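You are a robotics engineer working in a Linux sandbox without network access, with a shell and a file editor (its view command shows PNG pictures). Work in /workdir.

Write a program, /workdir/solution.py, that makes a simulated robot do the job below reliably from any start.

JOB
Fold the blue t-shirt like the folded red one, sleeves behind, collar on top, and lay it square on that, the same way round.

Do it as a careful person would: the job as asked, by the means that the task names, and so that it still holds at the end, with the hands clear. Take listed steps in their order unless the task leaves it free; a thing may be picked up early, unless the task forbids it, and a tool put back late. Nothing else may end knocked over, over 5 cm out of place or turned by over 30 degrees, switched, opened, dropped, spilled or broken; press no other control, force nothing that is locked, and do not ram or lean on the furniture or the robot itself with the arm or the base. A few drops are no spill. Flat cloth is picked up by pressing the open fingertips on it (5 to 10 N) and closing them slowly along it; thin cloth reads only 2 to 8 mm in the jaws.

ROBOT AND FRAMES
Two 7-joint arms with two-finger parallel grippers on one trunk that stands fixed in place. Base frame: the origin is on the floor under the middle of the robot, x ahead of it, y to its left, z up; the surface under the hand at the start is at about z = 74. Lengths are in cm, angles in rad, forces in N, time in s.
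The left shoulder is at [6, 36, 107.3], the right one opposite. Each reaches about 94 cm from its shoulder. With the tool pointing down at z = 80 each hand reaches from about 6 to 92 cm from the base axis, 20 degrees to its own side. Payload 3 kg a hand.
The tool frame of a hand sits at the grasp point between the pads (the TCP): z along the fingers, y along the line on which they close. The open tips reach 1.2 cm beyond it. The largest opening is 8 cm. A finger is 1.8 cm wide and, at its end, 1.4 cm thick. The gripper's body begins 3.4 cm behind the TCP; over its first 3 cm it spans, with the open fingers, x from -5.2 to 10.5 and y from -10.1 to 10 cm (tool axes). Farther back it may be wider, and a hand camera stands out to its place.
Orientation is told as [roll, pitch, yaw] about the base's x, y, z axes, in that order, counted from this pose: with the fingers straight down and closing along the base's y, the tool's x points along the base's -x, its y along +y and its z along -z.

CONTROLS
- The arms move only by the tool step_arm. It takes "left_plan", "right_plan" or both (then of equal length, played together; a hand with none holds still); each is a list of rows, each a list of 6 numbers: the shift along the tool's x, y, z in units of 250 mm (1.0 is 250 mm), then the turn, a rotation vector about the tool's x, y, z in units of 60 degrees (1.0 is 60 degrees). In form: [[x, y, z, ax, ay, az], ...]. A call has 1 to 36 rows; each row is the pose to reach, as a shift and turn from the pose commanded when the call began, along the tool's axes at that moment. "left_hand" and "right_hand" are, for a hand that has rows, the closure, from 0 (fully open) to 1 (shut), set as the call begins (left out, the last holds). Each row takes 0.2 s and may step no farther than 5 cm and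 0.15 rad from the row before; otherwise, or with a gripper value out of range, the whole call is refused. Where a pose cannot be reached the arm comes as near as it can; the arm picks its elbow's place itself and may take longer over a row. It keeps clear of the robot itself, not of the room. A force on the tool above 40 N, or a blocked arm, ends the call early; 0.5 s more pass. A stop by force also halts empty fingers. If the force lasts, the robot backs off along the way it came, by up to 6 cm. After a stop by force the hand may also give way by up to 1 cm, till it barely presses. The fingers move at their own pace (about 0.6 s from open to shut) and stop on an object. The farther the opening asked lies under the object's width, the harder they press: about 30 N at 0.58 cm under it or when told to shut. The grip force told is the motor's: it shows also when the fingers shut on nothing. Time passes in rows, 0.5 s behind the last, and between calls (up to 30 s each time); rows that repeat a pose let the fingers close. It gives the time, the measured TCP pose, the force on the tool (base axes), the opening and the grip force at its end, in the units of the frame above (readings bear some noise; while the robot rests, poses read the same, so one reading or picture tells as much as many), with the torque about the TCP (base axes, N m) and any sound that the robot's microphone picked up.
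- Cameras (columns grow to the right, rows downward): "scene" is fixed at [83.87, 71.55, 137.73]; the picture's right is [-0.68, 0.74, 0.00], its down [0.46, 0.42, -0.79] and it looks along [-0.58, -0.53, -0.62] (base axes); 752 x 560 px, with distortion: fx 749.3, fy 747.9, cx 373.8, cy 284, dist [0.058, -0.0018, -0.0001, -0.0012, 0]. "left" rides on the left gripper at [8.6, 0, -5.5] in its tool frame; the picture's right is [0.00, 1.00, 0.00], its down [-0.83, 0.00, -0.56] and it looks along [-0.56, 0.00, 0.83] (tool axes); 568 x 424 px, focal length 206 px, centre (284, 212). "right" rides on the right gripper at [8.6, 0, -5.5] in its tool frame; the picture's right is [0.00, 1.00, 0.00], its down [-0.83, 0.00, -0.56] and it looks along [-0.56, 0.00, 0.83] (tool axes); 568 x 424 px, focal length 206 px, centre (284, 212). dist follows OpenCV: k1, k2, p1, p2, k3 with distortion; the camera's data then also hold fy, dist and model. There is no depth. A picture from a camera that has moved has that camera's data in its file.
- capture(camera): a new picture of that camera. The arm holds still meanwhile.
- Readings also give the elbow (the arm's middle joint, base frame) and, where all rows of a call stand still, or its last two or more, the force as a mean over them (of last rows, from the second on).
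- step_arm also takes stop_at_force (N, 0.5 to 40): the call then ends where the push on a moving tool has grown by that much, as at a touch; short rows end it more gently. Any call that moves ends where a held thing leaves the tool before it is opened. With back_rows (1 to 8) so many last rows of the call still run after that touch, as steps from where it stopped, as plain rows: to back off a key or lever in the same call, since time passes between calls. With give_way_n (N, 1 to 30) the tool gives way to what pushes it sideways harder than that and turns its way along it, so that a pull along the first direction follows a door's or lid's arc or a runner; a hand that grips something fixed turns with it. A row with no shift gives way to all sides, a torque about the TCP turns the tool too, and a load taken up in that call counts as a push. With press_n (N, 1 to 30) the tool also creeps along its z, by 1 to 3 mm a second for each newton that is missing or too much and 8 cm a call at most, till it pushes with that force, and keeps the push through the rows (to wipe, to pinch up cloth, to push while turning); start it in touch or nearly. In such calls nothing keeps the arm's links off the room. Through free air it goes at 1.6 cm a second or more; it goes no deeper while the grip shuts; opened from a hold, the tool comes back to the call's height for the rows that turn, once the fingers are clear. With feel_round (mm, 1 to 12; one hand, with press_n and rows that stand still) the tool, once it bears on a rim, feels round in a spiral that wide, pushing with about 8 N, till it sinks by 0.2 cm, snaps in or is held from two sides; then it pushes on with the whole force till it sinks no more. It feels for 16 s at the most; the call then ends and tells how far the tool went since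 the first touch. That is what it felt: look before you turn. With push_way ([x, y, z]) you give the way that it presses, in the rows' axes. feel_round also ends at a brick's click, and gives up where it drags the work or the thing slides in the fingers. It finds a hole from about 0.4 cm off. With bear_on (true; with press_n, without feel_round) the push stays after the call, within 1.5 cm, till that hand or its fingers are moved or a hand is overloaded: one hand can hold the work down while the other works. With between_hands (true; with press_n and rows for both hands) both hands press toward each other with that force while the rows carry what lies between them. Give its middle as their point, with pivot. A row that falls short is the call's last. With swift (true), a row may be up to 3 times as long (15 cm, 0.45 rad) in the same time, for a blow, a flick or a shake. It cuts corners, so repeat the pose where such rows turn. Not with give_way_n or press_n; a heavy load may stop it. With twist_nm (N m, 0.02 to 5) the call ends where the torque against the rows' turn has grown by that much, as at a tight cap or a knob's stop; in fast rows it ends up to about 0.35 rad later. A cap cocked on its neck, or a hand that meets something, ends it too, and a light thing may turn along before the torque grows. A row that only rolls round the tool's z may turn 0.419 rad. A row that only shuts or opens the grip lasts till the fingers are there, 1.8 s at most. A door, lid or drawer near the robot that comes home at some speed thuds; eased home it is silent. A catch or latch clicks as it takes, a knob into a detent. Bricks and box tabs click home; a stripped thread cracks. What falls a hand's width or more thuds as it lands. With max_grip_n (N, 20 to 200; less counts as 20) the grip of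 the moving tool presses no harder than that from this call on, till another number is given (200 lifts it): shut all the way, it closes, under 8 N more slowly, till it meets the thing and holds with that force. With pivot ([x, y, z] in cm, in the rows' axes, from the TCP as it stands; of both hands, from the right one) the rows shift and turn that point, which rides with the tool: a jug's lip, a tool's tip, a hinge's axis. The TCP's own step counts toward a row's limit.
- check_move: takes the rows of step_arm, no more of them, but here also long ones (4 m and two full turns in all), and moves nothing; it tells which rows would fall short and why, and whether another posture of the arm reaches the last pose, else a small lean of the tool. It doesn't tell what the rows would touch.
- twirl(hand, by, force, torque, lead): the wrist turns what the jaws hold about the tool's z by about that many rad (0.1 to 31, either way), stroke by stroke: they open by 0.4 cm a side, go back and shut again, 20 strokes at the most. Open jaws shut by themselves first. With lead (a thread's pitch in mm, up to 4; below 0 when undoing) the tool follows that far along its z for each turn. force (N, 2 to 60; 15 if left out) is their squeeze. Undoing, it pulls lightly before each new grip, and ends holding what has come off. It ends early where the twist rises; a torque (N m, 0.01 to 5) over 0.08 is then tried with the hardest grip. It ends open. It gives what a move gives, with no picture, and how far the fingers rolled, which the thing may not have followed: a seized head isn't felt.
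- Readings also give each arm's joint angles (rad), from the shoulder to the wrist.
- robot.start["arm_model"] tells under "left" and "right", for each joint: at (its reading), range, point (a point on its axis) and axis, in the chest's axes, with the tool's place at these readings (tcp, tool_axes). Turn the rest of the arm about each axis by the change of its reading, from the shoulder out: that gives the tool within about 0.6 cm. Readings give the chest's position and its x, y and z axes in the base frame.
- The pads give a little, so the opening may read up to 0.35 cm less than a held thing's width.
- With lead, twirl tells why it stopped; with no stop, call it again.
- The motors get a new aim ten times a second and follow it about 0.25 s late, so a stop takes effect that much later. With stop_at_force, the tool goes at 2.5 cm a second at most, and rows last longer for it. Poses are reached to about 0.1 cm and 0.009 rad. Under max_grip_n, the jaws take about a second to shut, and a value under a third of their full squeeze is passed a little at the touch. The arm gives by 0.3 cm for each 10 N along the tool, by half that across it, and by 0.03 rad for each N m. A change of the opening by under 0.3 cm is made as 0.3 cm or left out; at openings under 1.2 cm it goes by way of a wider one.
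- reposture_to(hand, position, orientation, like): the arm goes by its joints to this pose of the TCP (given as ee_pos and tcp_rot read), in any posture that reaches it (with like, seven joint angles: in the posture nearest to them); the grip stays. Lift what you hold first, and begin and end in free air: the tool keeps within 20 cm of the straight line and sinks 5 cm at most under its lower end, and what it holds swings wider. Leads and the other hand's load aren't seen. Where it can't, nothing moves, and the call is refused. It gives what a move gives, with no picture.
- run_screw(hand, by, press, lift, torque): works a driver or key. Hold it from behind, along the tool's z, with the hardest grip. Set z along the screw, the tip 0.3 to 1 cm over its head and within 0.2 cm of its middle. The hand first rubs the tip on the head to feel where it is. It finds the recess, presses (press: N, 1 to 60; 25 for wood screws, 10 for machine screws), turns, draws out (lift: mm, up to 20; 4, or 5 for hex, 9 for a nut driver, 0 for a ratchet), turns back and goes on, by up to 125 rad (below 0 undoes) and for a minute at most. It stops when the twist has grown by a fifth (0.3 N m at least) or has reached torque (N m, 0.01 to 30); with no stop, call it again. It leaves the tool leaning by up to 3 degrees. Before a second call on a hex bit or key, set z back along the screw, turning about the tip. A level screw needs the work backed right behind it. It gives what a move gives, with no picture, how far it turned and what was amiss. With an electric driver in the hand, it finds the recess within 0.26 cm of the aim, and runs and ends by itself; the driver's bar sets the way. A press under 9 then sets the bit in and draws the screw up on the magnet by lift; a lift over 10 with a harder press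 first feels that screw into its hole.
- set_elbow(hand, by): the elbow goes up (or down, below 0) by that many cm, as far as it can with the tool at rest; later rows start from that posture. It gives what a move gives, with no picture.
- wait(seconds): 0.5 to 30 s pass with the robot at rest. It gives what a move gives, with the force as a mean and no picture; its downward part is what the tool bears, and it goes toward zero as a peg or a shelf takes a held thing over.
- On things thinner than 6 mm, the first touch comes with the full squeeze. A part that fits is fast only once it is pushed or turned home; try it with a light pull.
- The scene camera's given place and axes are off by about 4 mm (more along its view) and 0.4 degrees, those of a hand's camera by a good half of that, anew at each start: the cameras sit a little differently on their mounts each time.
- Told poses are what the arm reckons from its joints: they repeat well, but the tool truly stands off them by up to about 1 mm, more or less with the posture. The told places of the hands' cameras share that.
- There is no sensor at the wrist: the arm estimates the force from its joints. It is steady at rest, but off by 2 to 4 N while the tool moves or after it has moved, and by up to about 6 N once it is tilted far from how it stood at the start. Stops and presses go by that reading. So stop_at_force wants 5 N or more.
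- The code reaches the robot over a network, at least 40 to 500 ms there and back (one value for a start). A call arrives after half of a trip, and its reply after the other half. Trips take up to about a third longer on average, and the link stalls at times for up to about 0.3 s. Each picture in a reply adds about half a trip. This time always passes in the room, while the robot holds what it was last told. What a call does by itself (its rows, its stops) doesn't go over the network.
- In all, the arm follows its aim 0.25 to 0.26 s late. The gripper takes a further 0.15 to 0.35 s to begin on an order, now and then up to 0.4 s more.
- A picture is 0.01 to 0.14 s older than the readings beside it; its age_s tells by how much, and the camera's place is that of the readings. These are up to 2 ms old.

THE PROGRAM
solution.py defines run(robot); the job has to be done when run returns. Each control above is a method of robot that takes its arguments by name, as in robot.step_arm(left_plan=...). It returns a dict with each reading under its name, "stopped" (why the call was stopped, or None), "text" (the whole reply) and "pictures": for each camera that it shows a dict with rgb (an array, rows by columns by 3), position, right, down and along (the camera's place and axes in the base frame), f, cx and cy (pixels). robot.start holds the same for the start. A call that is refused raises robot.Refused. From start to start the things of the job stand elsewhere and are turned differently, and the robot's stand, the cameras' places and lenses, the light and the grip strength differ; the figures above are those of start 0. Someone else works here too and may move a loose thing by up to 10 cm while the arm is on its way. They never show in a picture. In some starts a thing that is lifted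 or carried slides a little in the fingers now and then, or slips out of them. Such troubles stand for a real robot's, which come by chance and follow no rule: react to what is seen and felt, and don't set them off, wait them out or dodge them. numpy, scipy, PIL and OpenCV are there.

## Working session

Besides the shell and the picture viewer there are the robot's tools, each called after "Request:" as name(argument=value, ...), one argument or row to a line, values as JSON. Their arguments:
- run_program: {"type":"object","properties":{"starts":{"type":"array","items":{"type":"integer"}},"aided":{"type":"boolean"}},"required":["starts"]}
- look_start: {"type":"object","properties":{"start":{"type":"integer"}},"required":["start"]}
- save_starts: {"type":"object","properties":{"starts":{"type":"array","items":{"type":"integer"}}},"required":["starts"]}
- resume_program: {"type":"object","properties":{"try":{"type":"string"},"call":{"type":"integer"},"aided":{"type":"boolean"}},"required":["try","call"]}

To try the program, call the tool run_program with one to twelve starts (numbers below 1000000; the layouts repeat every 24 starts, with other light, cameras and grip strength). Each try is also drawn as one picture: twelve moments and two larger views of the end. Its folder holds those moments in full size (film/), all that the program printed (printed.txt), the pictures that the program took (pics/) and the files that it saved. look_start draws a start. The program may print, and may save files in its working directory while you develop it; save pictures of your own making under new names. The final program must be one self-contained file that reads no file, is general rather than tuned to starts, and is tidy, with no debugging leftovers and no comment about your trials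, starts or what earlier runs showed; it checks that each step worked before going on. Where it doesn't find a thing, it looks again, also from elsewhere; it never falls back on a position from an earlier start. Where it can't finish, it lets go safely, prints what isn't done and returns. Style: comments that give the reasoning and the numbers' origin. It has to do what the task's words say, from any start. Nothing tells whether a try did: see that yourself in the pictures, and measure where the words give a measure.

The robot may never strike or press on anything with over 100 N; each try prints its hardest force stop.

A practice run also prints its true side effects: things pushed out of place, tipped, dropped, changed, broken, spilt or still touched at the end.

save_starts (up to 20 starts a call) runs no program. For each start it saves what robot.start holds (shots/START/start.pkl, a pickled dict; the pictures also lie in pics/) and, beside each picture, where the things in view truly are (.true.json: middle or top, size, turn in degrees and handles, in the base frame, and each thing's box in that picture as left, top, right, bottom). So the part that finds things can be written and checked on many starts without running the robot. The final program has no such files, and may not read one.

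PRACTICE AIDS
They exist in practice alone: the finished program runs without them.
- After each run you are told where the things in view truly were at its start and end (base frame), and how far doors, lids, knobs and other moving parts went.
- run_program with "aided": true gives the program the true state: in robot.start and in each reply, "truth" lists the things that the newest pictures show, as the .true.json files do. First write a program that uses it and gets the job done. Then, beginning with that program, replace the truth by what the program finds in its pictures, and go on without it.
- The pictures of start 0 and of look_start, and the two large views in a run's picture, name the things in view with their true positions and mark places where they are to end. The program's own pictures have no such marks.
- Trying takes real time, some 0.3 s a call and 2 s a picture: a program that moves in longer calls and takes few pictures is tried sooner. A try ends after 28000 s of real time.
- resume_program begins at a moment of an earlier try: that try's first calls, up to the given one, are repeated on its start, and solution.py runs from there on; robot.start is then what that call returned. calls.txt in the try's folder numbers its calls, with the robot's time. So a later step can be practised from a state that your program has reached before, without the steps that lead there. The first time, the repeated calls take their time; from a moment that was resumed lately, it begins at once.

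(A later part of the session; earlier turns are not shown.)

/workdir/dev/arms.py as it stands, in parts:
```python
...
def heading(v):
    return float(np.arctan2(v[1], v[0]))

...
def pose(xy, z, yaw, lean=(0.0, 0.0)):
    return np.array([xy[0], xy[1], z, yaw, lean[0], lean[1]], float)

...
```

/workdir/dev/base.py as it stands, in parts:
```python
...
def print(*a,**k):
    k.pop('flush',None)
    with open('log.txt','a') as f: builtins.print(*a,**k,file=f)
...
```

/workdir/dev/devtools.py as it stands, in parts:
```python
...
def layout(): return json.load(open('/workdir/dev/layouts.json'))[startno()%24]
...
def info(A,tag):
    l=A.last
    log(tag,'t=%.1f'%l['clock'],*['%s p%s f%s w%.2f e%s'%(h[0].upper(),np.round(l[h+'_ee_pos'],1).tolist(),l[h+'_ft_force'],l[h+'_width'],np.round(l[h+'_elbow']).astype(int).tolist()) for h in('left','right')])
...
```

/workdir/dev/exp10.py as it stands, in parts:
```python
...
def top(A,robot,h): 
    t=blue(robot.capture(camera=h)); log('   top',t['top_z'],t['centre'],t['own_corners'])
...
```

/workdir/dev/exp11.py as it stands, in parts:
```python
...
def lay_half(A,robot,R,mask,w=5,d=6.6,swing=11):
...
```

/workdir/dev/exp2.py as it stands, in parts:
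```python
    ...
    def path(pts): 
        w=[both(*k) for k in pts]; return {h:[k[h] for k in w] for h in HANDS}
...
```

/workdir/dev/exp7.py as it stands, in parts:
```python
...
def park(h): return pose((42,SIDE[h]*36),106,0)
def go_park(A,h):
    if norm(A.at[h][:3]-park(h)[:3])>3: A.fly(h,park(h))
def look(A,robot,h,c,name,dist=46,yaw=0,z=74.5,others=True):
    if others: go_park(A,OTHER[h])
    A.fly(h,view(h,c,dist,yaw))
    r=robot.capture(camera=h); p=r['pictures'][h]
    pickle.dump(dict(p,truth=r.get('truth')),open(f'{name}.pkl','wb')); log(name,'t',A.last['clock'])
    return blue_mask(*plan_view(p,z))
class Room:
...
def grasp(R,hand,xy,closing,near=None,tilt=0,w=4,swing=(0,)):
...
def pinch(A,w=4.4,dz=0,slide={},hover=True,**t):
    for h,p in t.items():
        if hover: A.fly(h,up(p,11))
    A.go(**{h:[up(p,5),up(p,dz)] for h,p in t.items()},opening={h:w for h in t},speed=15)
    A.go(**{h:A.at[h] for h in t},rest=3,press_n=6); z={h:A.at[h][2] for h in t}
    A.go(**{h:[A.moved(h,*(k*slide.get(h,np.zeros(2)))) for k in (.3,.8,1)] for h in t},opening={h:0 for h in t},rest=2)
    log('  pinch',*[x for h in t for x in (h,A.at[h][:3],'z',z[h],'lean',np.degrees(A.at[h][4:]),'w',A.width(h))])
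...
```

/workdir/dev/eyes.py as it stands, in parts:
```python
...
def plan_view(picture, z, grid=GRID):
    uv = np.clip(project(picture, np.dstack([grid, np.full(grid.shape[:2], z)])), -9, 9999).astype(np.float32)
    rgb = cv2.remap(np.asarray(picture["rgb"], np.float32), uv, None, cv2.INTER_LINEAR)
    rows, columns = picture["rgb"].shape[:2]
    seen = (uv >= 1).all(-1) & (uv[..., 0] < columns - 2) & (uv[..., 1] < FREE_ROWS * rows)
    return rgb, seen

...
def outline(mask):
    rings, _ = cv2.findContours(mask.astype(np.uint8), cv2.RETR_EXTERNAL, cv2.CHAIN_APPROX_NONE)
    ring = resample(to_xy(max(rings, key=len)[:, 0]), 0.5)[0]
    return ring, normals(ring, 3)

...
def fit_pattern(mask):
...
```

View /tmp/a.png

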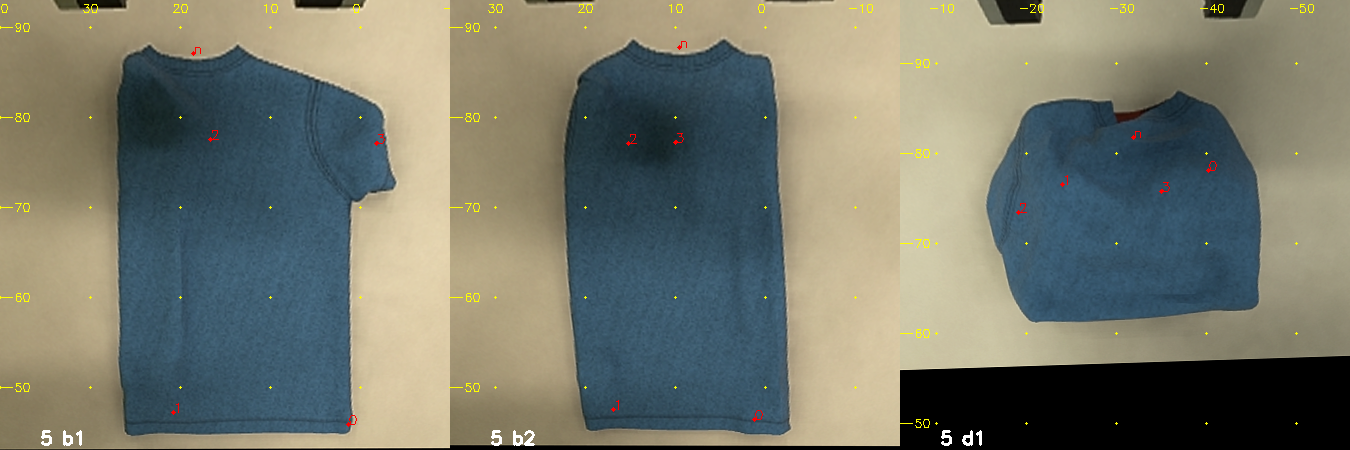

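```bash
cd /workdir; python3 dev/sheet.py 017 a1,a2 "cols=6,S=4,half=32"; for d in runs/017_*; do echo $d $(grep -a "STOP\|no clear" $d/log.txt | cut -c1-150); done
```

```text
runs/017_start0 STOP KeyError('clock') [' ~^^^^^^^^^', ' m=to_flat(A,robot,R,v)', " m=look(A,robot,'right',S+(r0-4)*way(az),'a1',40,None,others=False)",
runs/017_start1 STOP KeyError('clock') [' ~^^^^^^^^^', ' m=to_flat(A,robot,R,v)', " m=look(A,robot,'right',S+(r0-4)*way(az),'a1',40,None,others=False)",
runs/017_start10 STOP KeyError('clock') [' ~^^^^^^^^^', ' m=to_flat(A,robot,R,v)', " m=look(A,robot,'right',S+(r0-4)*way(az),'a1',40,None,others=False)",
runs/017_start11 STOP KeyError('clock') [' ~^^^^^^^^^', ' m=to_flat(A,robot,R,v)', " m=look(A,robot,'right',S+(r0-4)*way(az),'a1',40,None,others=False)",
runs/017_start12 STOP KeyError('clock') [' ~^^^^^^^^^', ' m=to_flat(A,robot,R,v)', " m=look(A,robot,'right',S+(r0-4)*way(az),'a1',40,None,others=False)",
runs/017_start13 STOP KeyError('clock') [' ~^^^^^^^^^', ' m=to_flat(A,robot,R,v)', " m=look(A,robot,'right',S+(r0-4)*way(az),'a1',40,None,others=False)",
runs/017_start2 STOP KeyError('clock') [' ~^^^^^^^^^', ' m=to_flat(A,robot,R,v)', " m=look(A,robot,'right',S+(r0-4)*way(az),'a1',40,None,others=False)",
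runs/017_start21 no clear grasp left [65.9, -5.8] [65.9, -5.8, 75.9, -1.5, 0.0, -0.0] STOP KeyError('clock') [' ~^^^^^^^^^', ' m=to_flat(A,robot,R,v)', " m=look(A,robot,'right',S+(r0-4)*way(az),'a1',40,None,others=False)",
runs/017_start23 STOP KeyError('clock') [' ~^^^^^^^^^', ' m=to_flat(A,robot,R,v)', " m=look(A,robot,'right',S+(r0-4)*way(az),'a1',40,None,others=False)",
runs/017_start3 STOP KeyError('clock') [' ~^^^^^^^^^', ' m=to_flat(A,robot,R,v)', " m=look(A,robot,'right',S+(r0-4)*way(az),'a1',40,None,others=False)",
runs/017_start5 STOP KeyError('clock') [' ~^^^^^^^^^', ' m=to_flat(A,robot,R,v)', " m=look(A,robot,'right',S+(r0-4)*way(az),'a1',40,None,others=False)",
runs/017_start8 STOP KeyError('clock') [' ~^^^^^^^^^', ' m=to_flat(A,robot,R,v)', " m=look(A,robot,'right',S+(r0-4)*way(az),'a1',40,None,others=False)",
```

View /tmp/a.png

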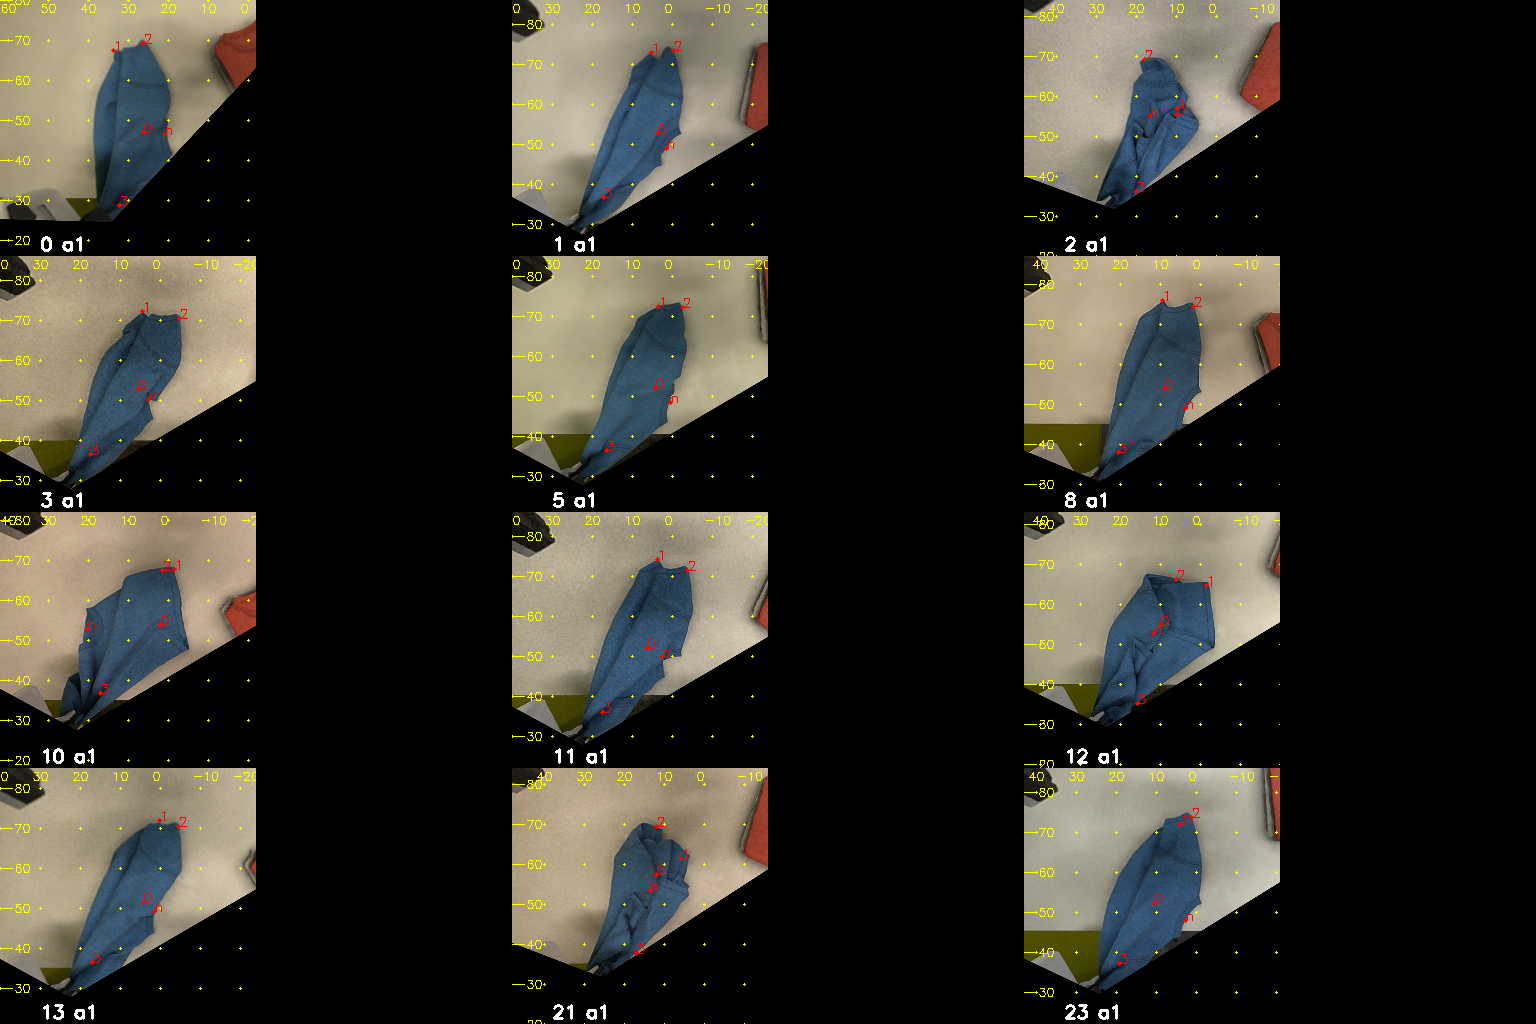

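```bash
cd /workdir; cat >> dev/exp11.py <<'E'
def under(A,robot,R,F,sg,drag,f=9.3,w=3.8,s=(7,37),H=16.5):
    out=sg*F.left; u=F.up
    a={'left':F.at(s[0],sg*f),'right':F.at(s[1],sg*f)}
    g={'left':grasp(R,'left',a['left'],out,near=0,w=w),'right':pose(a['right'],75.9,heading(u)+np.pi,rad(28)*u)}
    A.fly('left',up(g['left'],10)); A.fly('right',up(g['right'],10)); info(A,'hover')
    pinch(A,w=w,hover=False,slide={h:-out*(w/2-.2) for h in HANDS},**g)
    at={h:A.at[h].copy() for h in HANDS}
    def P(v,z,lean=0): return {h:pose(at[h][:2]+v*out+SIDE[h]*.3*u,TABLE+z,at[h][3],at[h][4:]-rad(lean)*out) for h in HANDS}
    k=drag
    A.go(**seq([P(-2.5+.2*k,6),P(-7+.5*k,11.5),P(-13+k,H)]),speed=14,rest=2); info(A,'lifted')
    A.go(**seq([P(-12+k,H-2.5),P(-8+k,9,3),P(-3.5+k,4.8,8),P(.5+k,3.2,14)]),speed=14,rest=1); info(A,'laid')
    A.go(**seq([P(.5+k,3.2,14)]*3+[P(2.5+k,3.2,14),P(4.5+k,4,14),P(5.5+k,10,5)]),opening={h:w for h in HANDS},speed=14)
    go_park(A,'right')
E
cat > solution.py <<'E'
import sys; sys.path.insert(0,'/workdir/dev')
from exp11 import *
@guard
def run(A,robot):
    R=Room()
    m=look(A,robot,'left',(64,9),'a3'); F=fit_pattern(m)
    under(A,robot,R,F,-1,4)
    m=look(A,robot,'left',F.at(22,-4),'b1',42); top(A,robot,'left')
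    F=Fit(*outline(m),F.origin-4*F.left,F.angle); F2=fit_pattern(m); log(F.origin,F.angle,F.hit.sum(),F2.origin,F2.angle,F2.hit.sum())
    under(A,robot,R,F if F.hit.sum()>=F2.hit.sum()-3 else F2,1,0)
    m=look(A,robot,'left',F.at(22,0),'b2',42); top(A,robot,'left')
    lay_half(A,robot,R,m)
E
```

```text
(no output)
```

Request:
resume_program(
  try="011_start5",
  call=34,
  aided=true,
)

```text
start 5: the program ran to its end; ended at 91 s after 5 calls; force stops 0; side effects: none; picture: runs/026_start5/film.png
truly, at the start (base frame, cm): blue t-shirt middle [69.5, 9.6, 76.8], its own corners (two of the hem, then the upper outer ends) [[65.8, 6.0, 74.2], [67.0, 12.0, 74.2], [62.9, 13.4, 75.0], [72.0, 3.1, 74.1]], the middle of its top edge [75.0, 12.4, 75.5], 20% lying open; folded red t-shirt middle [73.7, -31.2, 77.1], turned -88.0 degrees; folded cream t-shirt middle [74.7, -30.7, 75.0], turned -90.0 degrees
truly, at the end (base frame, cm): blue t-shirt middle [68.2, 8.4, 74.5], its own corners (two of the hem, then the upper outer ends) [[46.3, -7.6, 74.6], [45.9, 22.2, 75.2], [78.5, 25.2, 74.7], [78.3, -7.4, 74.1]], the middle of its top edge [87.6, 9.5, 74.2], 91% lying open; folded cream t-shirt middle [74.7, -30.7, 75.0], turned -90.0 degrees; folded red t-shirt middle [73.7, -31.2, 77.1], turned -88.0 degrees
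```

```bash
cd /workdir; cut -c1-300 runs/026_start5/log.txt; python3 dev/sheet.py 026 b1,b2,d1 "cols=3,S=9,half=25"; python3 -c "
import cv2,numpy as np
a=cv2.imread('/tmp/a.png'); w=cv2.imread('runs/026_start5/w0.png')[::-1,::-1]; w=cv2.resize(w[200:,130:430],None,fx=2,fy=2); w=np.vstack([w,np.zeros((a.shape[0]-w.shape[0],w.shape[1],3),np.uint8)]); cv2.imwrite('/tmp/a.png',np.hstack([a,w]))"
```

```text
a3 t 83.2
no clear grasp left [81.1, -0.9] [81.1, -0.9, 75.9, 0.0, 0.4, 0.0]
hover t=89.0 L p[81.2, -1.0, 85.9] f[-1.4, -0.2, 0.7] w4.00 e[33, 20, 115] R p[51.2, -1.5, 85.9] f[1.6, -1.0, 0.0] w4.03 e[15, -18, 133]
STOP Stopped("the arm fell short{'left': array([81.1, -0.9, 75.9,  0. ,  0.4,  0. ]), 'right': array([51.2, -1.5, 75.9,  3.2,  0.5,  0. ])}") ['         ~^^^^^^^^^', '    under(A,robot,R,F,-1,4)', '  File "/workdir/dev/exp11.py", line 39, in under', '    ~~~~~^^^^^^^^^^^^^^^^^^^^^^^^^^^^^^^^^^^^^^^^
at stop t=91.3 L p[81.2, -0.8, 78.4] f[-0.9, -0.1, -0.2] w3.71 e[33, 18, 110] R p[51.1, -1.5, 80.2] f[0.5, 0.4, -0.1] w3.72 e[17, -14, 129][ WARN:0@0.016] global loadsave.cpp:275 findDecoder imread_('runs/026_start5/w0.png'): can't open/read file: check file path/integrity
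Traceback (most recent call last):
  File "<string>", line 3, in <module>
    a=cv2.imread('/tmp/a.png'); w=cv2.imread('runs/026_start5/w0.png')[::-1,::-1]; w=cv2.resize(w[200:,130:430],None,fx=2,fy=2); w=np.vstack([w,np.zeros((a.shape[0]-w.shape[0],w.shape[1],3),np.uint8)]); cv2.imwrite('/tmp/a.png',np.hstack([a,w]))
                                  ~~~~~~~~~~~~~~~~~~~~~~~~~~~~~~~~~~~~^^^^^^^^^^^
TypeError: 'NoneType' object is not subscriptable
```

View /tmp/a.png

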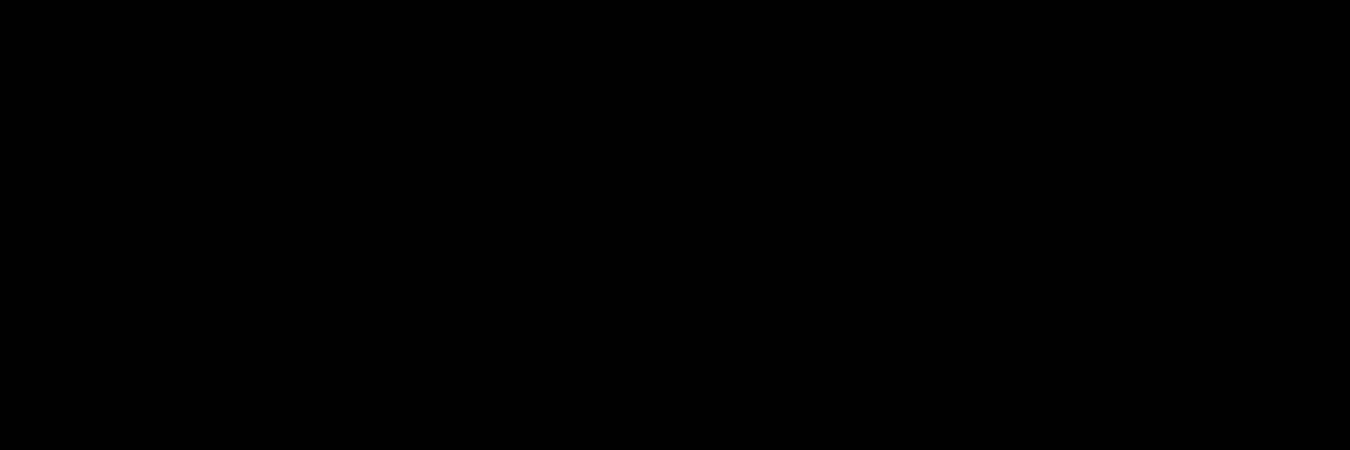

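```bash
cd /workdir; tail -3 runs/026_start5/calls.txt | cut -c1-900; cat runs/026_start5/printed.txt | head; python3 - <<'E'
import pickle
s=pickle.load(open('shots/5/start.pkl','rb'))
import json
print(s['arm_model']['left']); print(s.keys())
E
```

```text
37 85.6 s reposture_to
38 89.0 s reposture_to
39 91.3 s step_arm
{'at': [0.06336, 0.13265, 0.08709, 1.9525, -0.01257, 1.05749, 0.15621], 'range': [[-2.86234, 2.86234], [-1.72788, 1.72788], [-2.86234, 2.86234], [0.10472, 3.03687], [-2.86234, 2.86234], [-0.57596, 3.12414], [-3.64774, 2.07694]], 'point': [[6.0, 36.0, 0.0], [6.0, 36.0, 0.0], [10.17, 35.74, 31.32], [18.26, 34.5, 30.23], [55.31, 28.78, 18.55], [55.31, 28.78, 18.55], [64.0, 27.41, 7.84]], 'axis': [[0.0, 0.0, -1.0], [0.0633, 0.998, 0.0], [-0.132, 0.0084, -0.9912], [0.1491, 0.9888, -0.0115], [-0.8603, 0.1355, 0.4915], [0.1552, 0.9879, -0.0006], [0.0005, 0.0005, 1.0]], 'slides': [False, False, False, False, False, False, False], 'tcp': [64.0, 27.4, -2.16], 'tool_axes': [[-1.0, -0.0004, 0.0005], [-0.0004, 1.0, -0.0005], [-0.0005, -0.0005, -1.0]]}
dict_keys(['stopped', 'text', 'clock', 'left_ee_pos', 'left_tcp_rot', 'left_ft_force', 'left_torque', 'left_width', 'left_grip_force', 'left_joint angles', 'left_elbow', 'right_ee_pos', 'right_tcp_rot', 'right_ft_force', 'right_torque', 'right_width', 'right_grip_force', 'right_joint angles', 'right_elbow', 'chest position', 'chest axes', 'pictures', 'arm_model'])
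```

View /workdir/runs/026_start5/film.png

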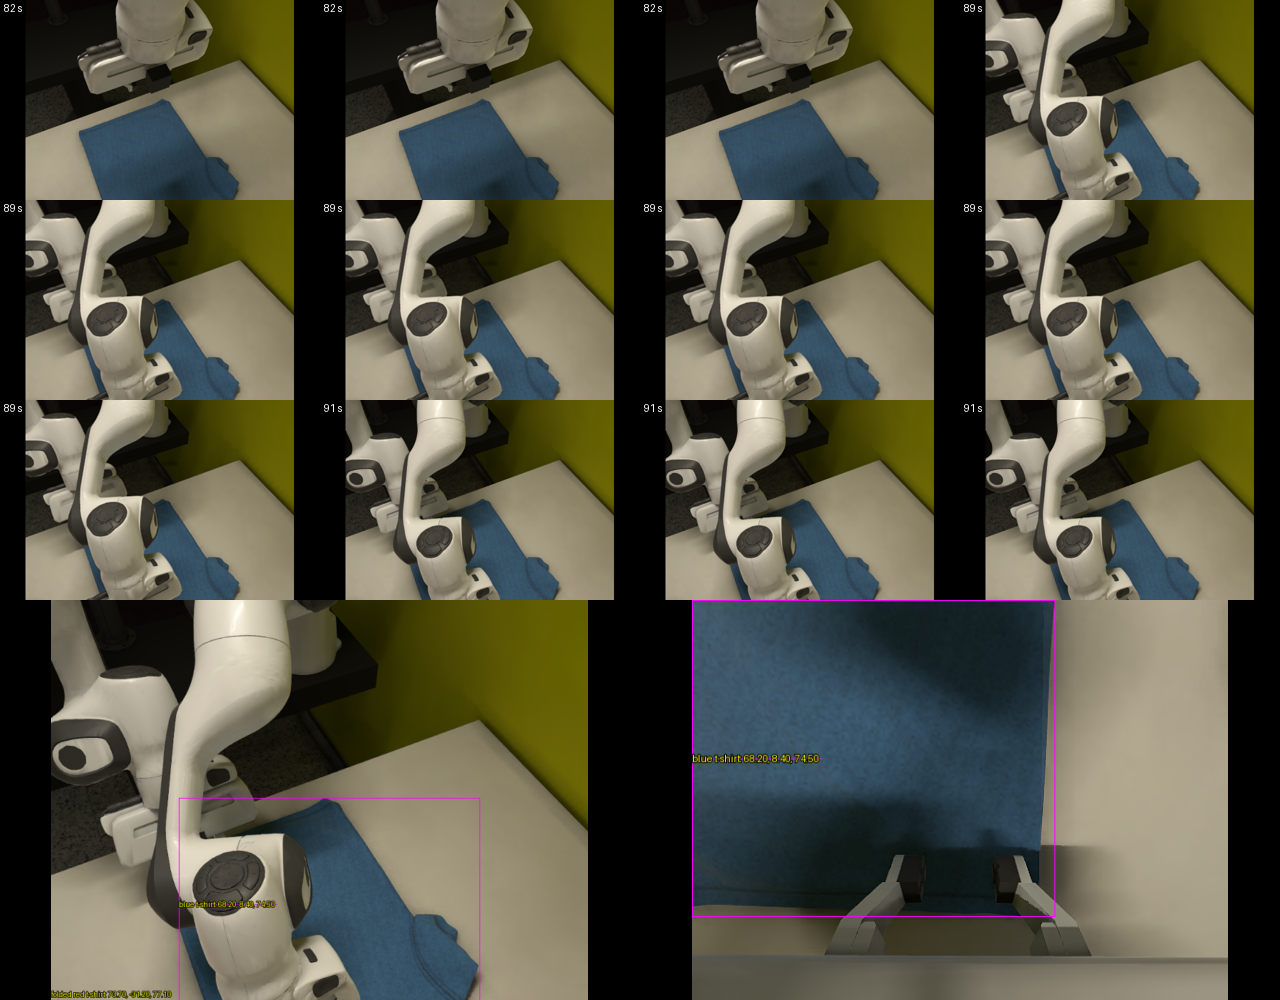

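```bash
cd /workdir; python3 - <<'E'
import pickle
s=pickle.load(open('shots/5/start.pkl','rb'))
print(s['arm_model']['right']['range'][6], s['arm_model']['right']['axis'][6])
import re
t=open('dev/exp11.py').read()
i=t.rindex("    g={'left':grasp"); j=t.index("\n",i)
t=t[:i]+"    g={'left':grasp(R,'left',a['left'],out,near=-np.pi,w=w),'right':pose(a['right'],75.9,heading(u),rad(15)*u)}"+t[j:]
open('dev/exp11.py','w').write(t)
E
cat > dev/side.py <<'E'
import sys,glob,cv2,numpy as np
a=cv2.imread('/tmp/a.png'); d=sorted(glob.glob('/workdir/runs/%s_*'%sys.argv[1]))[0]
w=cv2.imread(d+'/w0.png')
if w is not None:
    w=cv2.resize(w[::-1,::-1][200:,130:430],None,fx=2,fy=2)[:a.shape[0]]; w=np.vstack([w,np.zeros((a.shape[0]-w.shape[0],w.shape[1],3),np.uint8)]); cv2.imwrite('/tmp/a.png',np.hstack([a,w]))
E
```

```text
[-3.64774, 2.07694] [0.0003, -0.0005, -1.0]
```

Request:
resume_program(
  try="011_start5",
  call=34,
  aided=true,
)

```text
start 5: the program ran to its end; ended at 103 s after 10 calls; force stops 0; side effects: wash tee is still touched; picture: runs/027_start5/film.png
truly, at the start (base frame, cm): blue t-shirt middle [69.5, 9.6, 76.8], its own corners (two of the hem, then the upper outer ends) [[65.8, 6.0, 74.2], [67.0, 12.0, 74.2], [62.9, 13.4, 75.0], [72.0, 3.1, 74.1]], the middle of its top edge [75.0, 12.4, 75.5], 20% lying open; folded red t-shirt middle [73.7, -31.2, 77.1], turned -88.0 degrees; folded cream t-shirt middle [74.7, -30.7, 75.0], turned -90.0 degrees
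truly, at the end (base frame, cm): blue t-shirt middle [68.2, 7.1, 74.5], its own corners (two of the hem, then the upper outer ends) [[46.2, -0.4, 74.2], [45.5, 18.8, 74.7], [77.3, 24.9, 74.6], [78.9, 6.4, 74.1]], the middle of its top edge [87.5, 6.5, 74.2], 76% lying open; folded cream t-shirt middle [74.7, -30.7, 75.0], turned -90.0 degrees; folded red t-shirt middle [73.7, -31.2, 77.1], turned -88.0 degrees
```

```bash
cd /workdir; cut -c1-300 runs/027_start5/log.txt; python3 dev/sheet.py 027 b1,b2,d1 "cols=3,S=9,half=25"; python3 dev/side.py 027
```

```text
a3 t 83.2
hover t=90.5 L p[81.2, -0.9, 85.9] f[-1.6, 1.2, 0.7] w4.00 e[34, 20, 115] R p[51.2, -1.5, 85.9] f[0.6, 0.6, -0.3] w4.03 e[19, -23, 134]
  pinch left [81.3, 0.7, 75.7] z 75.72 lean [22.0, 0.5] w 0.37 right [51.2, 0.2, 75.7] z 75.67 lean [14.9, 0.3] w 0.37
lifted t=98.2 L p[81.4, 9.8, 90.2] f[-2.2, -1.2, 1.5] w0.36 e[33, 26, 123] R p[50.7, 9.2, 90.2] f[0.5, -0.4, -1.4] w0.37 e[18, -20, 133]
laid t=101.0 L p[81.6, -3.7, 76.9] f[-4.6, -0.6, 0.7] w0.36 e[33, 18, 107] R p[51.1, -4.3, 76.8] f[0.1, 0.3, -0.2] w0.36 e[27, -25, 129]
STOP Stopped("stopped in row 6 (left hand): the arm was blocked (arm near the other arm); the commanded pose is now the measured one{'left': array([81.8, -8.8, 84. , -3.1,  0.7, -0.1]), 'right': array([51.1, -9.3, 84. ,  0. ,  0.3,  0.1])}") ['         ~^^^^^^^^^', '    under(A,robot,R,F,-1,4)', '  
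at stop t=103.3 L p[81.6, -6.3, 77.2] f[-3.2, -1.4, 0.4] w3.76 e[33, 17, 106] R p[51.0, -6.9, 77.0] f[0.6, -0.2, 0.2] w3.76 e[28, -26, 130][ WARN:0@0.018] global loadsave.cpp:275 findDecoder imread_('/workdir/runs/027_start5/w0.png'): can't open/read file: check file path/integrity
```

View /tmp/a.png

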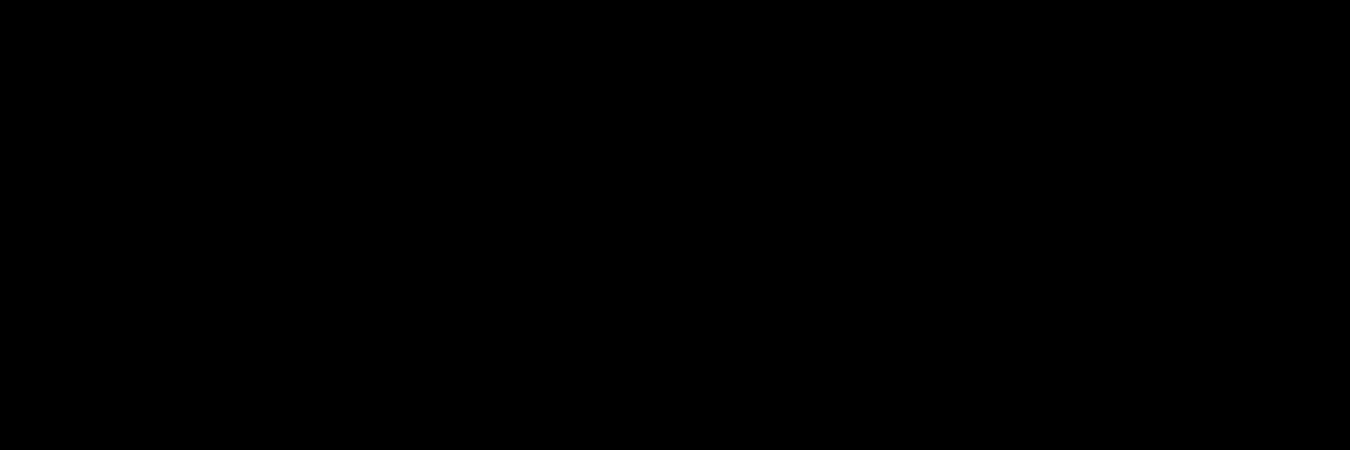

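```bash
cd /workdir; cat > /tmp/v.py <<'E'
import sys,pickle; sys.path.insert(0,'dev')
from eyes import *
ims=[]
for n in (0,3,8,12):
    s=pickle.load(open(f'shots/{n}/start.pkl','rb')); row=[]
    for c in ('left','right'):
        p=s['pictures'][c]; rgb,seen=plan_view(p,74); row.append(np.clip(rgb*seen[...,None],0,255).astype(np.uint8)); print(n,c,s[c+'_ee_pos'])
    ims.append(np.hstack(row))
cv2.imwrite('/tmp/a.png',cv2.resize(np.vstack(ims),None,fx=.7,fy=.7,interpolation=cv2.INTER_AREA)[...,::-1])
E
python3 /tmp/v.py
```

```text
0 left [42.61, 52.04, 106.52]
0 right [40.87, 3.76, 104.98]
3 left [55.87, 26.9, 103.35]
3 right [56.97, -27.71, 110.48]
8 left [46.71, 38.78, 109.2]
8 right [64.75, -14.03, 108.57]
12 left [48.3, 19.12, 101.18]
12 right [48.5, -18.64, 100.49]
```

View /tmp/a.png

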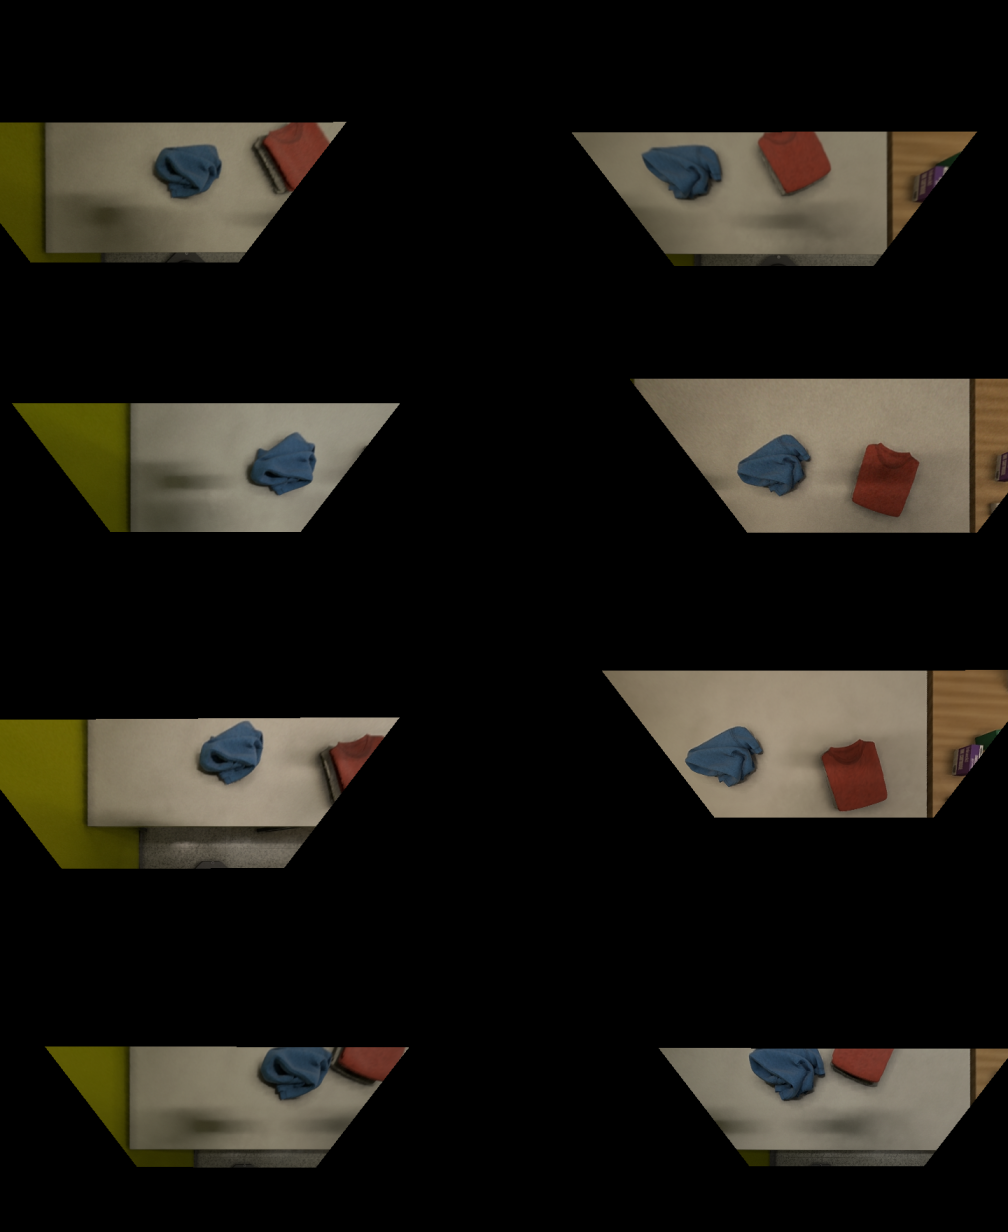

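```bash
cd /workdir; cat > solution.py <<'E'
import sys; sys.path.insert(0,'/workdir/dev')
from exp11 import *
@guard
def run(A,robot):
    R=Room(); L=layout()
    A.fly('right',park('right'))
    look(A,robot,'left',(54,20),'s1',54,others=False)
    look(A,robot,'left',L['blue'][:2],'s2',36,others=False)
    look(A,robot,'right',R.pile+[1,1],'s3',34)
E
```

```text
(no output)
```

Request:
run_program(
  starts=[0,2,3,7,8,10,12,13,18,19,21,23],
  aided=true,
)

```text
start 0: the program ran to its end; ended at 16 s after 8 calls; force stops 0; side effects: none; picture: runs/028_start0/film.png
truly, at the start (base frame, cm): blue t-shirt middle [57.7, 33.6, 76.8], its own corners (two of the hem, then the upper outer ends) [[53.0, 31.4, 74.2], [56.1, 36.7, 74.2], [52.7, 39.4, 75.0], [57.9, 26.7, 74.1]], the middle of its top edge [63.9, 34.5, 75.5], 20% lying open; folded red t-shirt middle [63.0, -2.3, 77.1], turned -63.0 degrees; folded cream t-shirt middle [63.7, -1.9, 75.0], turned -65.0 degrees
truly, at the end (base frame, cm): blue t-shirt middle [57.7, 33.6, 76.8], its own corners (two of the hem, then the upper outer ends) [[53.0, 31.4, 74.2], [56.1, 36.7, 74.2], [52.7, 39.4, 75.0], [57.9, 26.7, 74.1]], the middle of its top edge [63.9, 34.5, 75.5], 20% lying open; folded red t-shirt middle [63.0, -2.3, 77.1], turned -63.0 degrees; folded cream t-shirt middle [63.7, -1.9, 75.0], turned -65.0 degrees

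start 2: the program ran to its end; ended at 16 s after 8 calls; force stops 0; side effects: none; picture: runs/028_start2/film.png
truly, at the start (base frame, cm): blue t-shirt middle [61.5, 13.4, 76.8], its own corners (two of the hem, then the upper outer ends) [[56.7, 11.5, 74.2], [60.1, 16.6, 74.2], [56.8, 19.5, 75.0], [61.3, 6.5, 74.1]], the middle of its top edge [67.7, 13.9, 75.5], 20% lying open; folded red t-shirt middle [65.1, -17.5, 77.1], turned -119.0 degrees; folded cream t-shirt middle [66.0, -17.2, 75.0], turned -122.0 degrees
truly, at the end (base frame, cm): blue t-shirt middle [61.5, 13.4, 76.8], its own corners (two of the hem, then the upper outer ends) [[56.7, 11.5, 74.2], [60.1, 16.6, 74.2], [56.8, 19.5, 75.0], [61.3, 6.5, 74.1]], the middle of its top edge [67.7, 13.9, 75.5], 20% lying open; folded red t-shirt middle [65.1, -17.5, 77.1], turned -119.0 degrees; folded cream t-shirt middle [66.0, -17.2, 75.0], turned -122.0 degrees

start 3: the program ran to its end; ended at 13 s after 8 calls; force stops 0; side effects: none; picture: runs/028_start3/film.png
truly, at the start (base frame, cm): blue t-shirt middle [63.0, 0.7, 76.8], its own corners (two of the hem, then the upper outer ends) [[60.0, -3.5, 74.2], [60.0, 2.7, 74.2], [55.8, 3.4, 75.0], [66.5, -5.2, 74.1]], the middle of its top edge [67.9, 4.5, 75.5], 21% lying open; folded red t-shirt middle [58.6, -35.4, 77.1], turned -109.0 degrees; folded cream t-shirt middle [59.5, -35.1, 75.0], turned -112.0 degrees
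truly, at the end (base frame, cm): blue t-shirt middle [63.0, 0.7, 76.8], its own corners (two of the hem, then the upper outer ends) [[60.0, -3.5, 74.2], [60.0, 2.7, 74.2], [55.8, 3.4, 75.0], [66.5, -5.2, 74.1]], the middle of its top edge [67.9, 4.5, 75.5], 21% lying open; folded red t-shirt middle [58.6, -35.4, 77.1], turned -109.0 degrees; folded cream t-shirt middle [59.5, -35.1, 75.0], turned -112.0 degrees

start 7: the program ran to its end; ended at 15 s after 8 calls; force stops 0; side effects: none; picture: runs/028_start7/film.png
truly, at the start (base frame, cm): blue t-shirt middle [66.7, -0.3, 76.8], its own corners (two of the hem, then the upper outer ends) [[62.9, -3.8, 74.2], [64.2, 2.2, 74.2], [60.2, 3.7, 75.0], [69.0, -6.8, 74.1]], the middle of its top edge [72.3, 2.4, 75.5], 20% lying open; folded red t-shirt middle [65.9, -38.1, 77.1], turned -88.0 degrees; folded cream t-shirt middle [66.9, -37.6, 75.0], turned -90.0 degrees
truly, at the end (base frame, cm): blue t-shirt middle [66.7, -0.3, 76.8], its own corners (two of the hem, then the upper outer ends) [[62.9, -3.8, 74.2], [64.2, 2.2, 74.2], [60.2, 3.7, 75.0], [69.0, -6.8, 74.1]], the middle of its top edge [72.3, 2.4, 75.5], 20% lying open; folded red t-shirt middle [65.9, -38.1, 77.1], turned -88.0 degrees; folded cream t-shirt middle [66.9, -37.6, 75.0], turned -90.0 degrees

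start 8: the program ran to its end; ended at 14 s after 8 calls; force stops 0; side effects: none; picture: runs/028_start8/film.png
truly, at the start (base frame, cm): blue t-shirt middle [68.9, 18.3, 76.8], its own corners (two of the hem, then the upper outer ends) [[65.6, 14.3, 74.2], [66.2, 20.5, 74.2], [62.0, 21.5, 75.0], [72.0, 12.1, 74.1]], the middle of its top edge [74.2, 21.7, 75.5], 20% lying open; folded red t-shirt middle [63.1, -24.1, 77.1], turned -75.0 degrees; folded cream t-shirt middle [64.1, -22.9, 75.0], turned -77.0 degrees
truly, at the end (base frame, cm): blue t-shirt middle [68.9, 18.3, 76.8], its own corners (two of the hem, then the upper outer ends) [[65.6, 14.3, 74.2], [66.2, 20.5, 74.2], [62.0, 21.5, 75.0], [72.0, 12.1, 74.1]], the middle of its top edge [74.2, 21.7, 75.5], 20% lying open; folded red t-shirt middle [63.1, -24.1, 77.1], turned -75.0 degrees; folded cream t-shirt middle [64.1, -22.9, 75.0], turned -77.0 degrees

start 10: the program ran to its end; ended at 11 s after 8 calls; force stops 0; side effects: none; picture: runs/028_start10/film.png
truly, at the start (base frame, cm): blue t-shirt middle [66.2, 1.9, 76.8], its own corners (two of the hem, then the upper outer ends) [[61.7, -0.5, 74.2], [64.5, 5.0, 74.2], [61.0, 7.5, 75.0], [66.7, -5.0, 74.1]], the middle of its top edge [72.4, 3.0, 75.5], 20% lying open; folded red t-shirt middle [53.5, -25.6, 77.1], turned -63.0 degrees; folded cream t-shirt middle [54.2, -25.1, 75.0], turned -65.0 degrees
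truly, at the end (base frame, cm): blue t-shirt middle [66.2, 1.9, 76.8], its own corners (two of the hem, then the upper outer ends) [[61.7, -0.5, 74.2], [64.5, 5.0, 74.2], [61.0, 7.5, 75.0], [66.7, -5.0, 74.1]], the middle of its top edge [72.4, 3.0, 75.5], 20% lying open; folded red t-shirt middle [53.5, -25.6, 77.1], turned -63.0 degrees; folded cream t-shirt middle [54.2, -25.1, 75.0], turned -65.0 degrees

start 12: the program ran to its end; ended at 16 s after 8 calls; force stops 0; side effects: none; picture: runs/028_start12/film.png
truly, at the start (base frame, cm): blue t-shirt middle [66.1, -3.4, 76.8], its own corners (two of the hem, then the upper outer ends) [[61.9, -6.3, 74.2], [64.1, -0.5, 74.2], [60.3, 1.6, 75.0], [67.4, -10.1, 74.1]], the middle of its top edge [72.1, -1.5, 75.5], 20% lying open; folded red t-shirt middle [74.7, -28.1, 77.1], turned -113.0 degrees; folded cream t-shirt middle [75.6, -27.7, 75.0], turned -115.0 degrees
truly, at the end (base frame, cm): blue t-shirt middle [66.1, -3.4, 76.8], its own corners (two of the hem, then the upper outer ends) [[61.9, -6.3, 74.2], [64.1, -0.5, 74.2], [60.3, 1.6, 75.0], [67.4, -10.1, 74.1]], the middle of its top edge [72.1, -1.5, 75.5], 20% lying open; folded red t-shirt middle [74.7, -28.1, 77.1], turned -113.0 degrees; folded cream t-shirt middle [75.6, -27.7, 75.0], turned -115.0 degrees

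start 13: the program ran to its end; ended at 13 s after 8 calls; force stops 0; side effects: none; picture: runs/028_start13/film.png
truly, at the start (base frame, cm): blue t-shirt middle [68.0, 6.3, 76.8], its own corners (two of the hem, then the upper outer ends) [[64.7, 2.4, 74.2], [65.3, 8.5, 74.2], [61.1, 9.5, 75.0], [71.0, 0.1, 74.1]], the middle of its top edge [73.3, 9.6, 75.5], 20% lying open; folded red t-shirt middle [57.7, -33.5, 77.1], turned -59.0 degrees; folded cream t-shirt middle [58.3, -33.0, 75.0], turned -62.0 degrees
truly, at the end (base frame, cm): blue t-shirt middle [68.0, 6.3, 76.8], its own corners (two of the hem, then the upper outer ends) [[64.7, 2.4, 74.2], [65.3, 8.5, 74.2], [61.1, 9.5, 75.0], [71.0, 0.1, 74.1]], the middle of its top edge [73.3, 9.6, 75.5], 20% lying open; folded red t-shirt middle [57.7, -33.5, 77.1], turned -59.0 degrees; folded cream t-shirt middle [58.3, -33.0, 75.0], turned -62.0 degrees

start 18: the program ran to its end; ended at 13 s after 8 calls; force stops 0; side effects: none; picture: runs/028_start18/film.png
truly, at the start (base frame, cm): blue t-shirt middle [68.0, 3.1, 76.8], its own corners (two of the hem, then the upper outer ends) [[63.2, 1.2, 74.2], [66.6, 6.4, 74.2], [63.4, 9.3, 75.0], [67.8, -3.7, 74.1]], the middle of its top edge [74.2, 3.7, 75.5], 20% lying open; folded red t-shirt middle [71.6, -36.1, 77.1], turned -103.0 degrees; folded cream t-shirt middle [72.6, -36.1, 75.0], turned -106.0 degrees
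truly, at the end (base frame, cm): blue t-shirt middle [68.0, 3.1, 76.8], its own corners (two of the hem, then the upper outer ends) [[63.2, 1.2, 74.2], [66.6, 6.4, 74.2], [63.4, 9.3, 75.0], [67.8, -3.7, 74.1]], the middle of its top edge [74.2, 3.7, 75.5], 20% lying open; folded red t-shirt middle [71.6, -36.1, 77.1], turned -103.0 degrees; folded cream t-shirt middle [72.6, -36.1, 75.0], turned -106.0 degrees

start 19: the program ran to its end; ended at 12 s after 8 calls; force stops 0; side effects: none; picture: runs/028_start19/film.png
truly, at the start (base frame, cm): blue t-shirt middle [60.0, -2.8, 76.8], its own corners (two of the hem, then the upper outer ends) [[56.2, -6.3, 74.2], [57.5, -0.3, 74.2], [53.5, 1.3, 75.0], [62.3, -9.3, 74.1]], the middle of its top edge [65.6, -0.1, 75.5], 20% lying open; folded red t-shirt middle [49.9, -36.1, 77.1], turned -79.0 degrees; folded cream t-shirt middle [51.0, -34.9, 75.0], turned -82.0 degrees
truly, at the end (base frame, cm): blue t-shirt middle [60.0, -2.8, 76.8], its own corners (two of the hem, then the upper outer ends) [[56.2, -6.3, 74.2], [57.5, -0.3, 74.2], [53.5, 1.3, 75.0], [62.3, -9.3, 74.1]], the middle of its top edge [65.6, -0.1, 75.5], 20% lying open; folded red t-shirt middle [49.9, -36.1, 77.1], turned -79.0 degrees; folded cream t-shirt middle [51.0, -34.9, 75.0], turned -82.0 degrees

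start 21: the program ran to its end; ended at 16 s after 8 calls; force stops 0; side effects: none; picture: runs/028_start21/film.png
truly, at the start (base frame, cm): blue t-shirt middle [64.7, 4.1, 76.8], its own corners (two of the hem, then the upper outer ends) [[60.4, 1.3, 74.2], [62.8, 7.0, 74.2], [59.1, 9.3, 75.0], [65.8, -2.7, 74.1]], the middle of its top edge [70.8, 5.7, 75.5], 20% lying open; folded red t-shirt middle [69.5, -20.1, 77.1], turned -110.0 degrees; folded cream t-shirt middle [70.4, -19.9, 75.0], turned -112.0 degrees
truly, at the end (base frame, cm): blue t-shirt middle [64.7, 4.1, 76.8], its own corners (two of the hem, then the upper outer ends) [[60.4, 1.3, 74.2], [62.8, 7.0, 74.2], [59.1, 9.3, 75.0], [65.8, -2.7, 74.1]], the middle of its top edge [70.8, 5.7, 75.5], 20% lying open; folded red t-shirt middle [69.5, -20.1, 77.1], turned -110.0 degrees; folded cream t-shirt middle [70.4, -19.9, 75.0], turned -112.0 degrees

start 23: the program ran to its end; ended at 14 s after 8 calls; force stops 0; side effects: none; picture: runs/028_start23/film.png
truly, at the start (base frame, cm): blue t-shirt middle [72.4, 11.4, 76.8], its own corners (two of the hem, then the upper outer ends) [[67.6, 9.7, 74.2], [71.1, 14.7, 74.2], [67.9, 17.7, 75.0], [72.0, 4.6, 74.1]], the middle of its top edge [78.6, 11.7, 75.5], 20% lying open; folded red t-shirt middle [78.7, -26.4, 77.1], turned -87.0 degrees; folded cream t-shirt middle [79.8, -25.8, 75.0], turned -89.0 degrees
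truly, at the end (base frame, cm): blue t-shirt middle [72.4, 11.4, 76.8], its own corners (two of the hem, then the upper outer ends) [[67.6, 9.7, 74.2], [71.1, 14.7, 74.2], [67.9, 17.7, 75.0], [72.0, 4.6, 74.1]], the middle of its top edge [78.6, 11.7, 75.5], 20% lying open; folded red t-shirt middle [78.7, -26.4, 77.1], turned -87.0 degrees; folded cream t-shirt middle [79.8, -25.8, 75.0], turned -89.0 degrees
```

```bash
cd /workdir; cat runs/028_*/log.txt | grep -a STOP; cat > /tmp/v.py <<'E'
import sys,pickle,glob,re; sys.path.insert(0,'dev')
from eyes import *
ims=[]
for d in sorted(glob.glob('runs/028_*'),key=lambda d:int(d.split('start')[1])):
    p=pickle.load(open(d+'/s1.pkl','rb')); rgb,seen=plan_view(p,74); ims.append(np.clip(rgb*seen[...,None],0,255).astype(np.uint8)[100:])
cv2.imwrite('/tmp/b.png',cv2.resize(np.vstack([np.hstack(ims[i:i+3]) for i in range(0,12,3)]),None,fx=.6,fy=.6,interpolation=cv2.INTER_AREA)[...,::-1])
E
python3 /tmp/v.py; python3 dev/sheet.py 028 s2 "cols=4,S=9,half=18,z=76"
```

```text
(no output)
```

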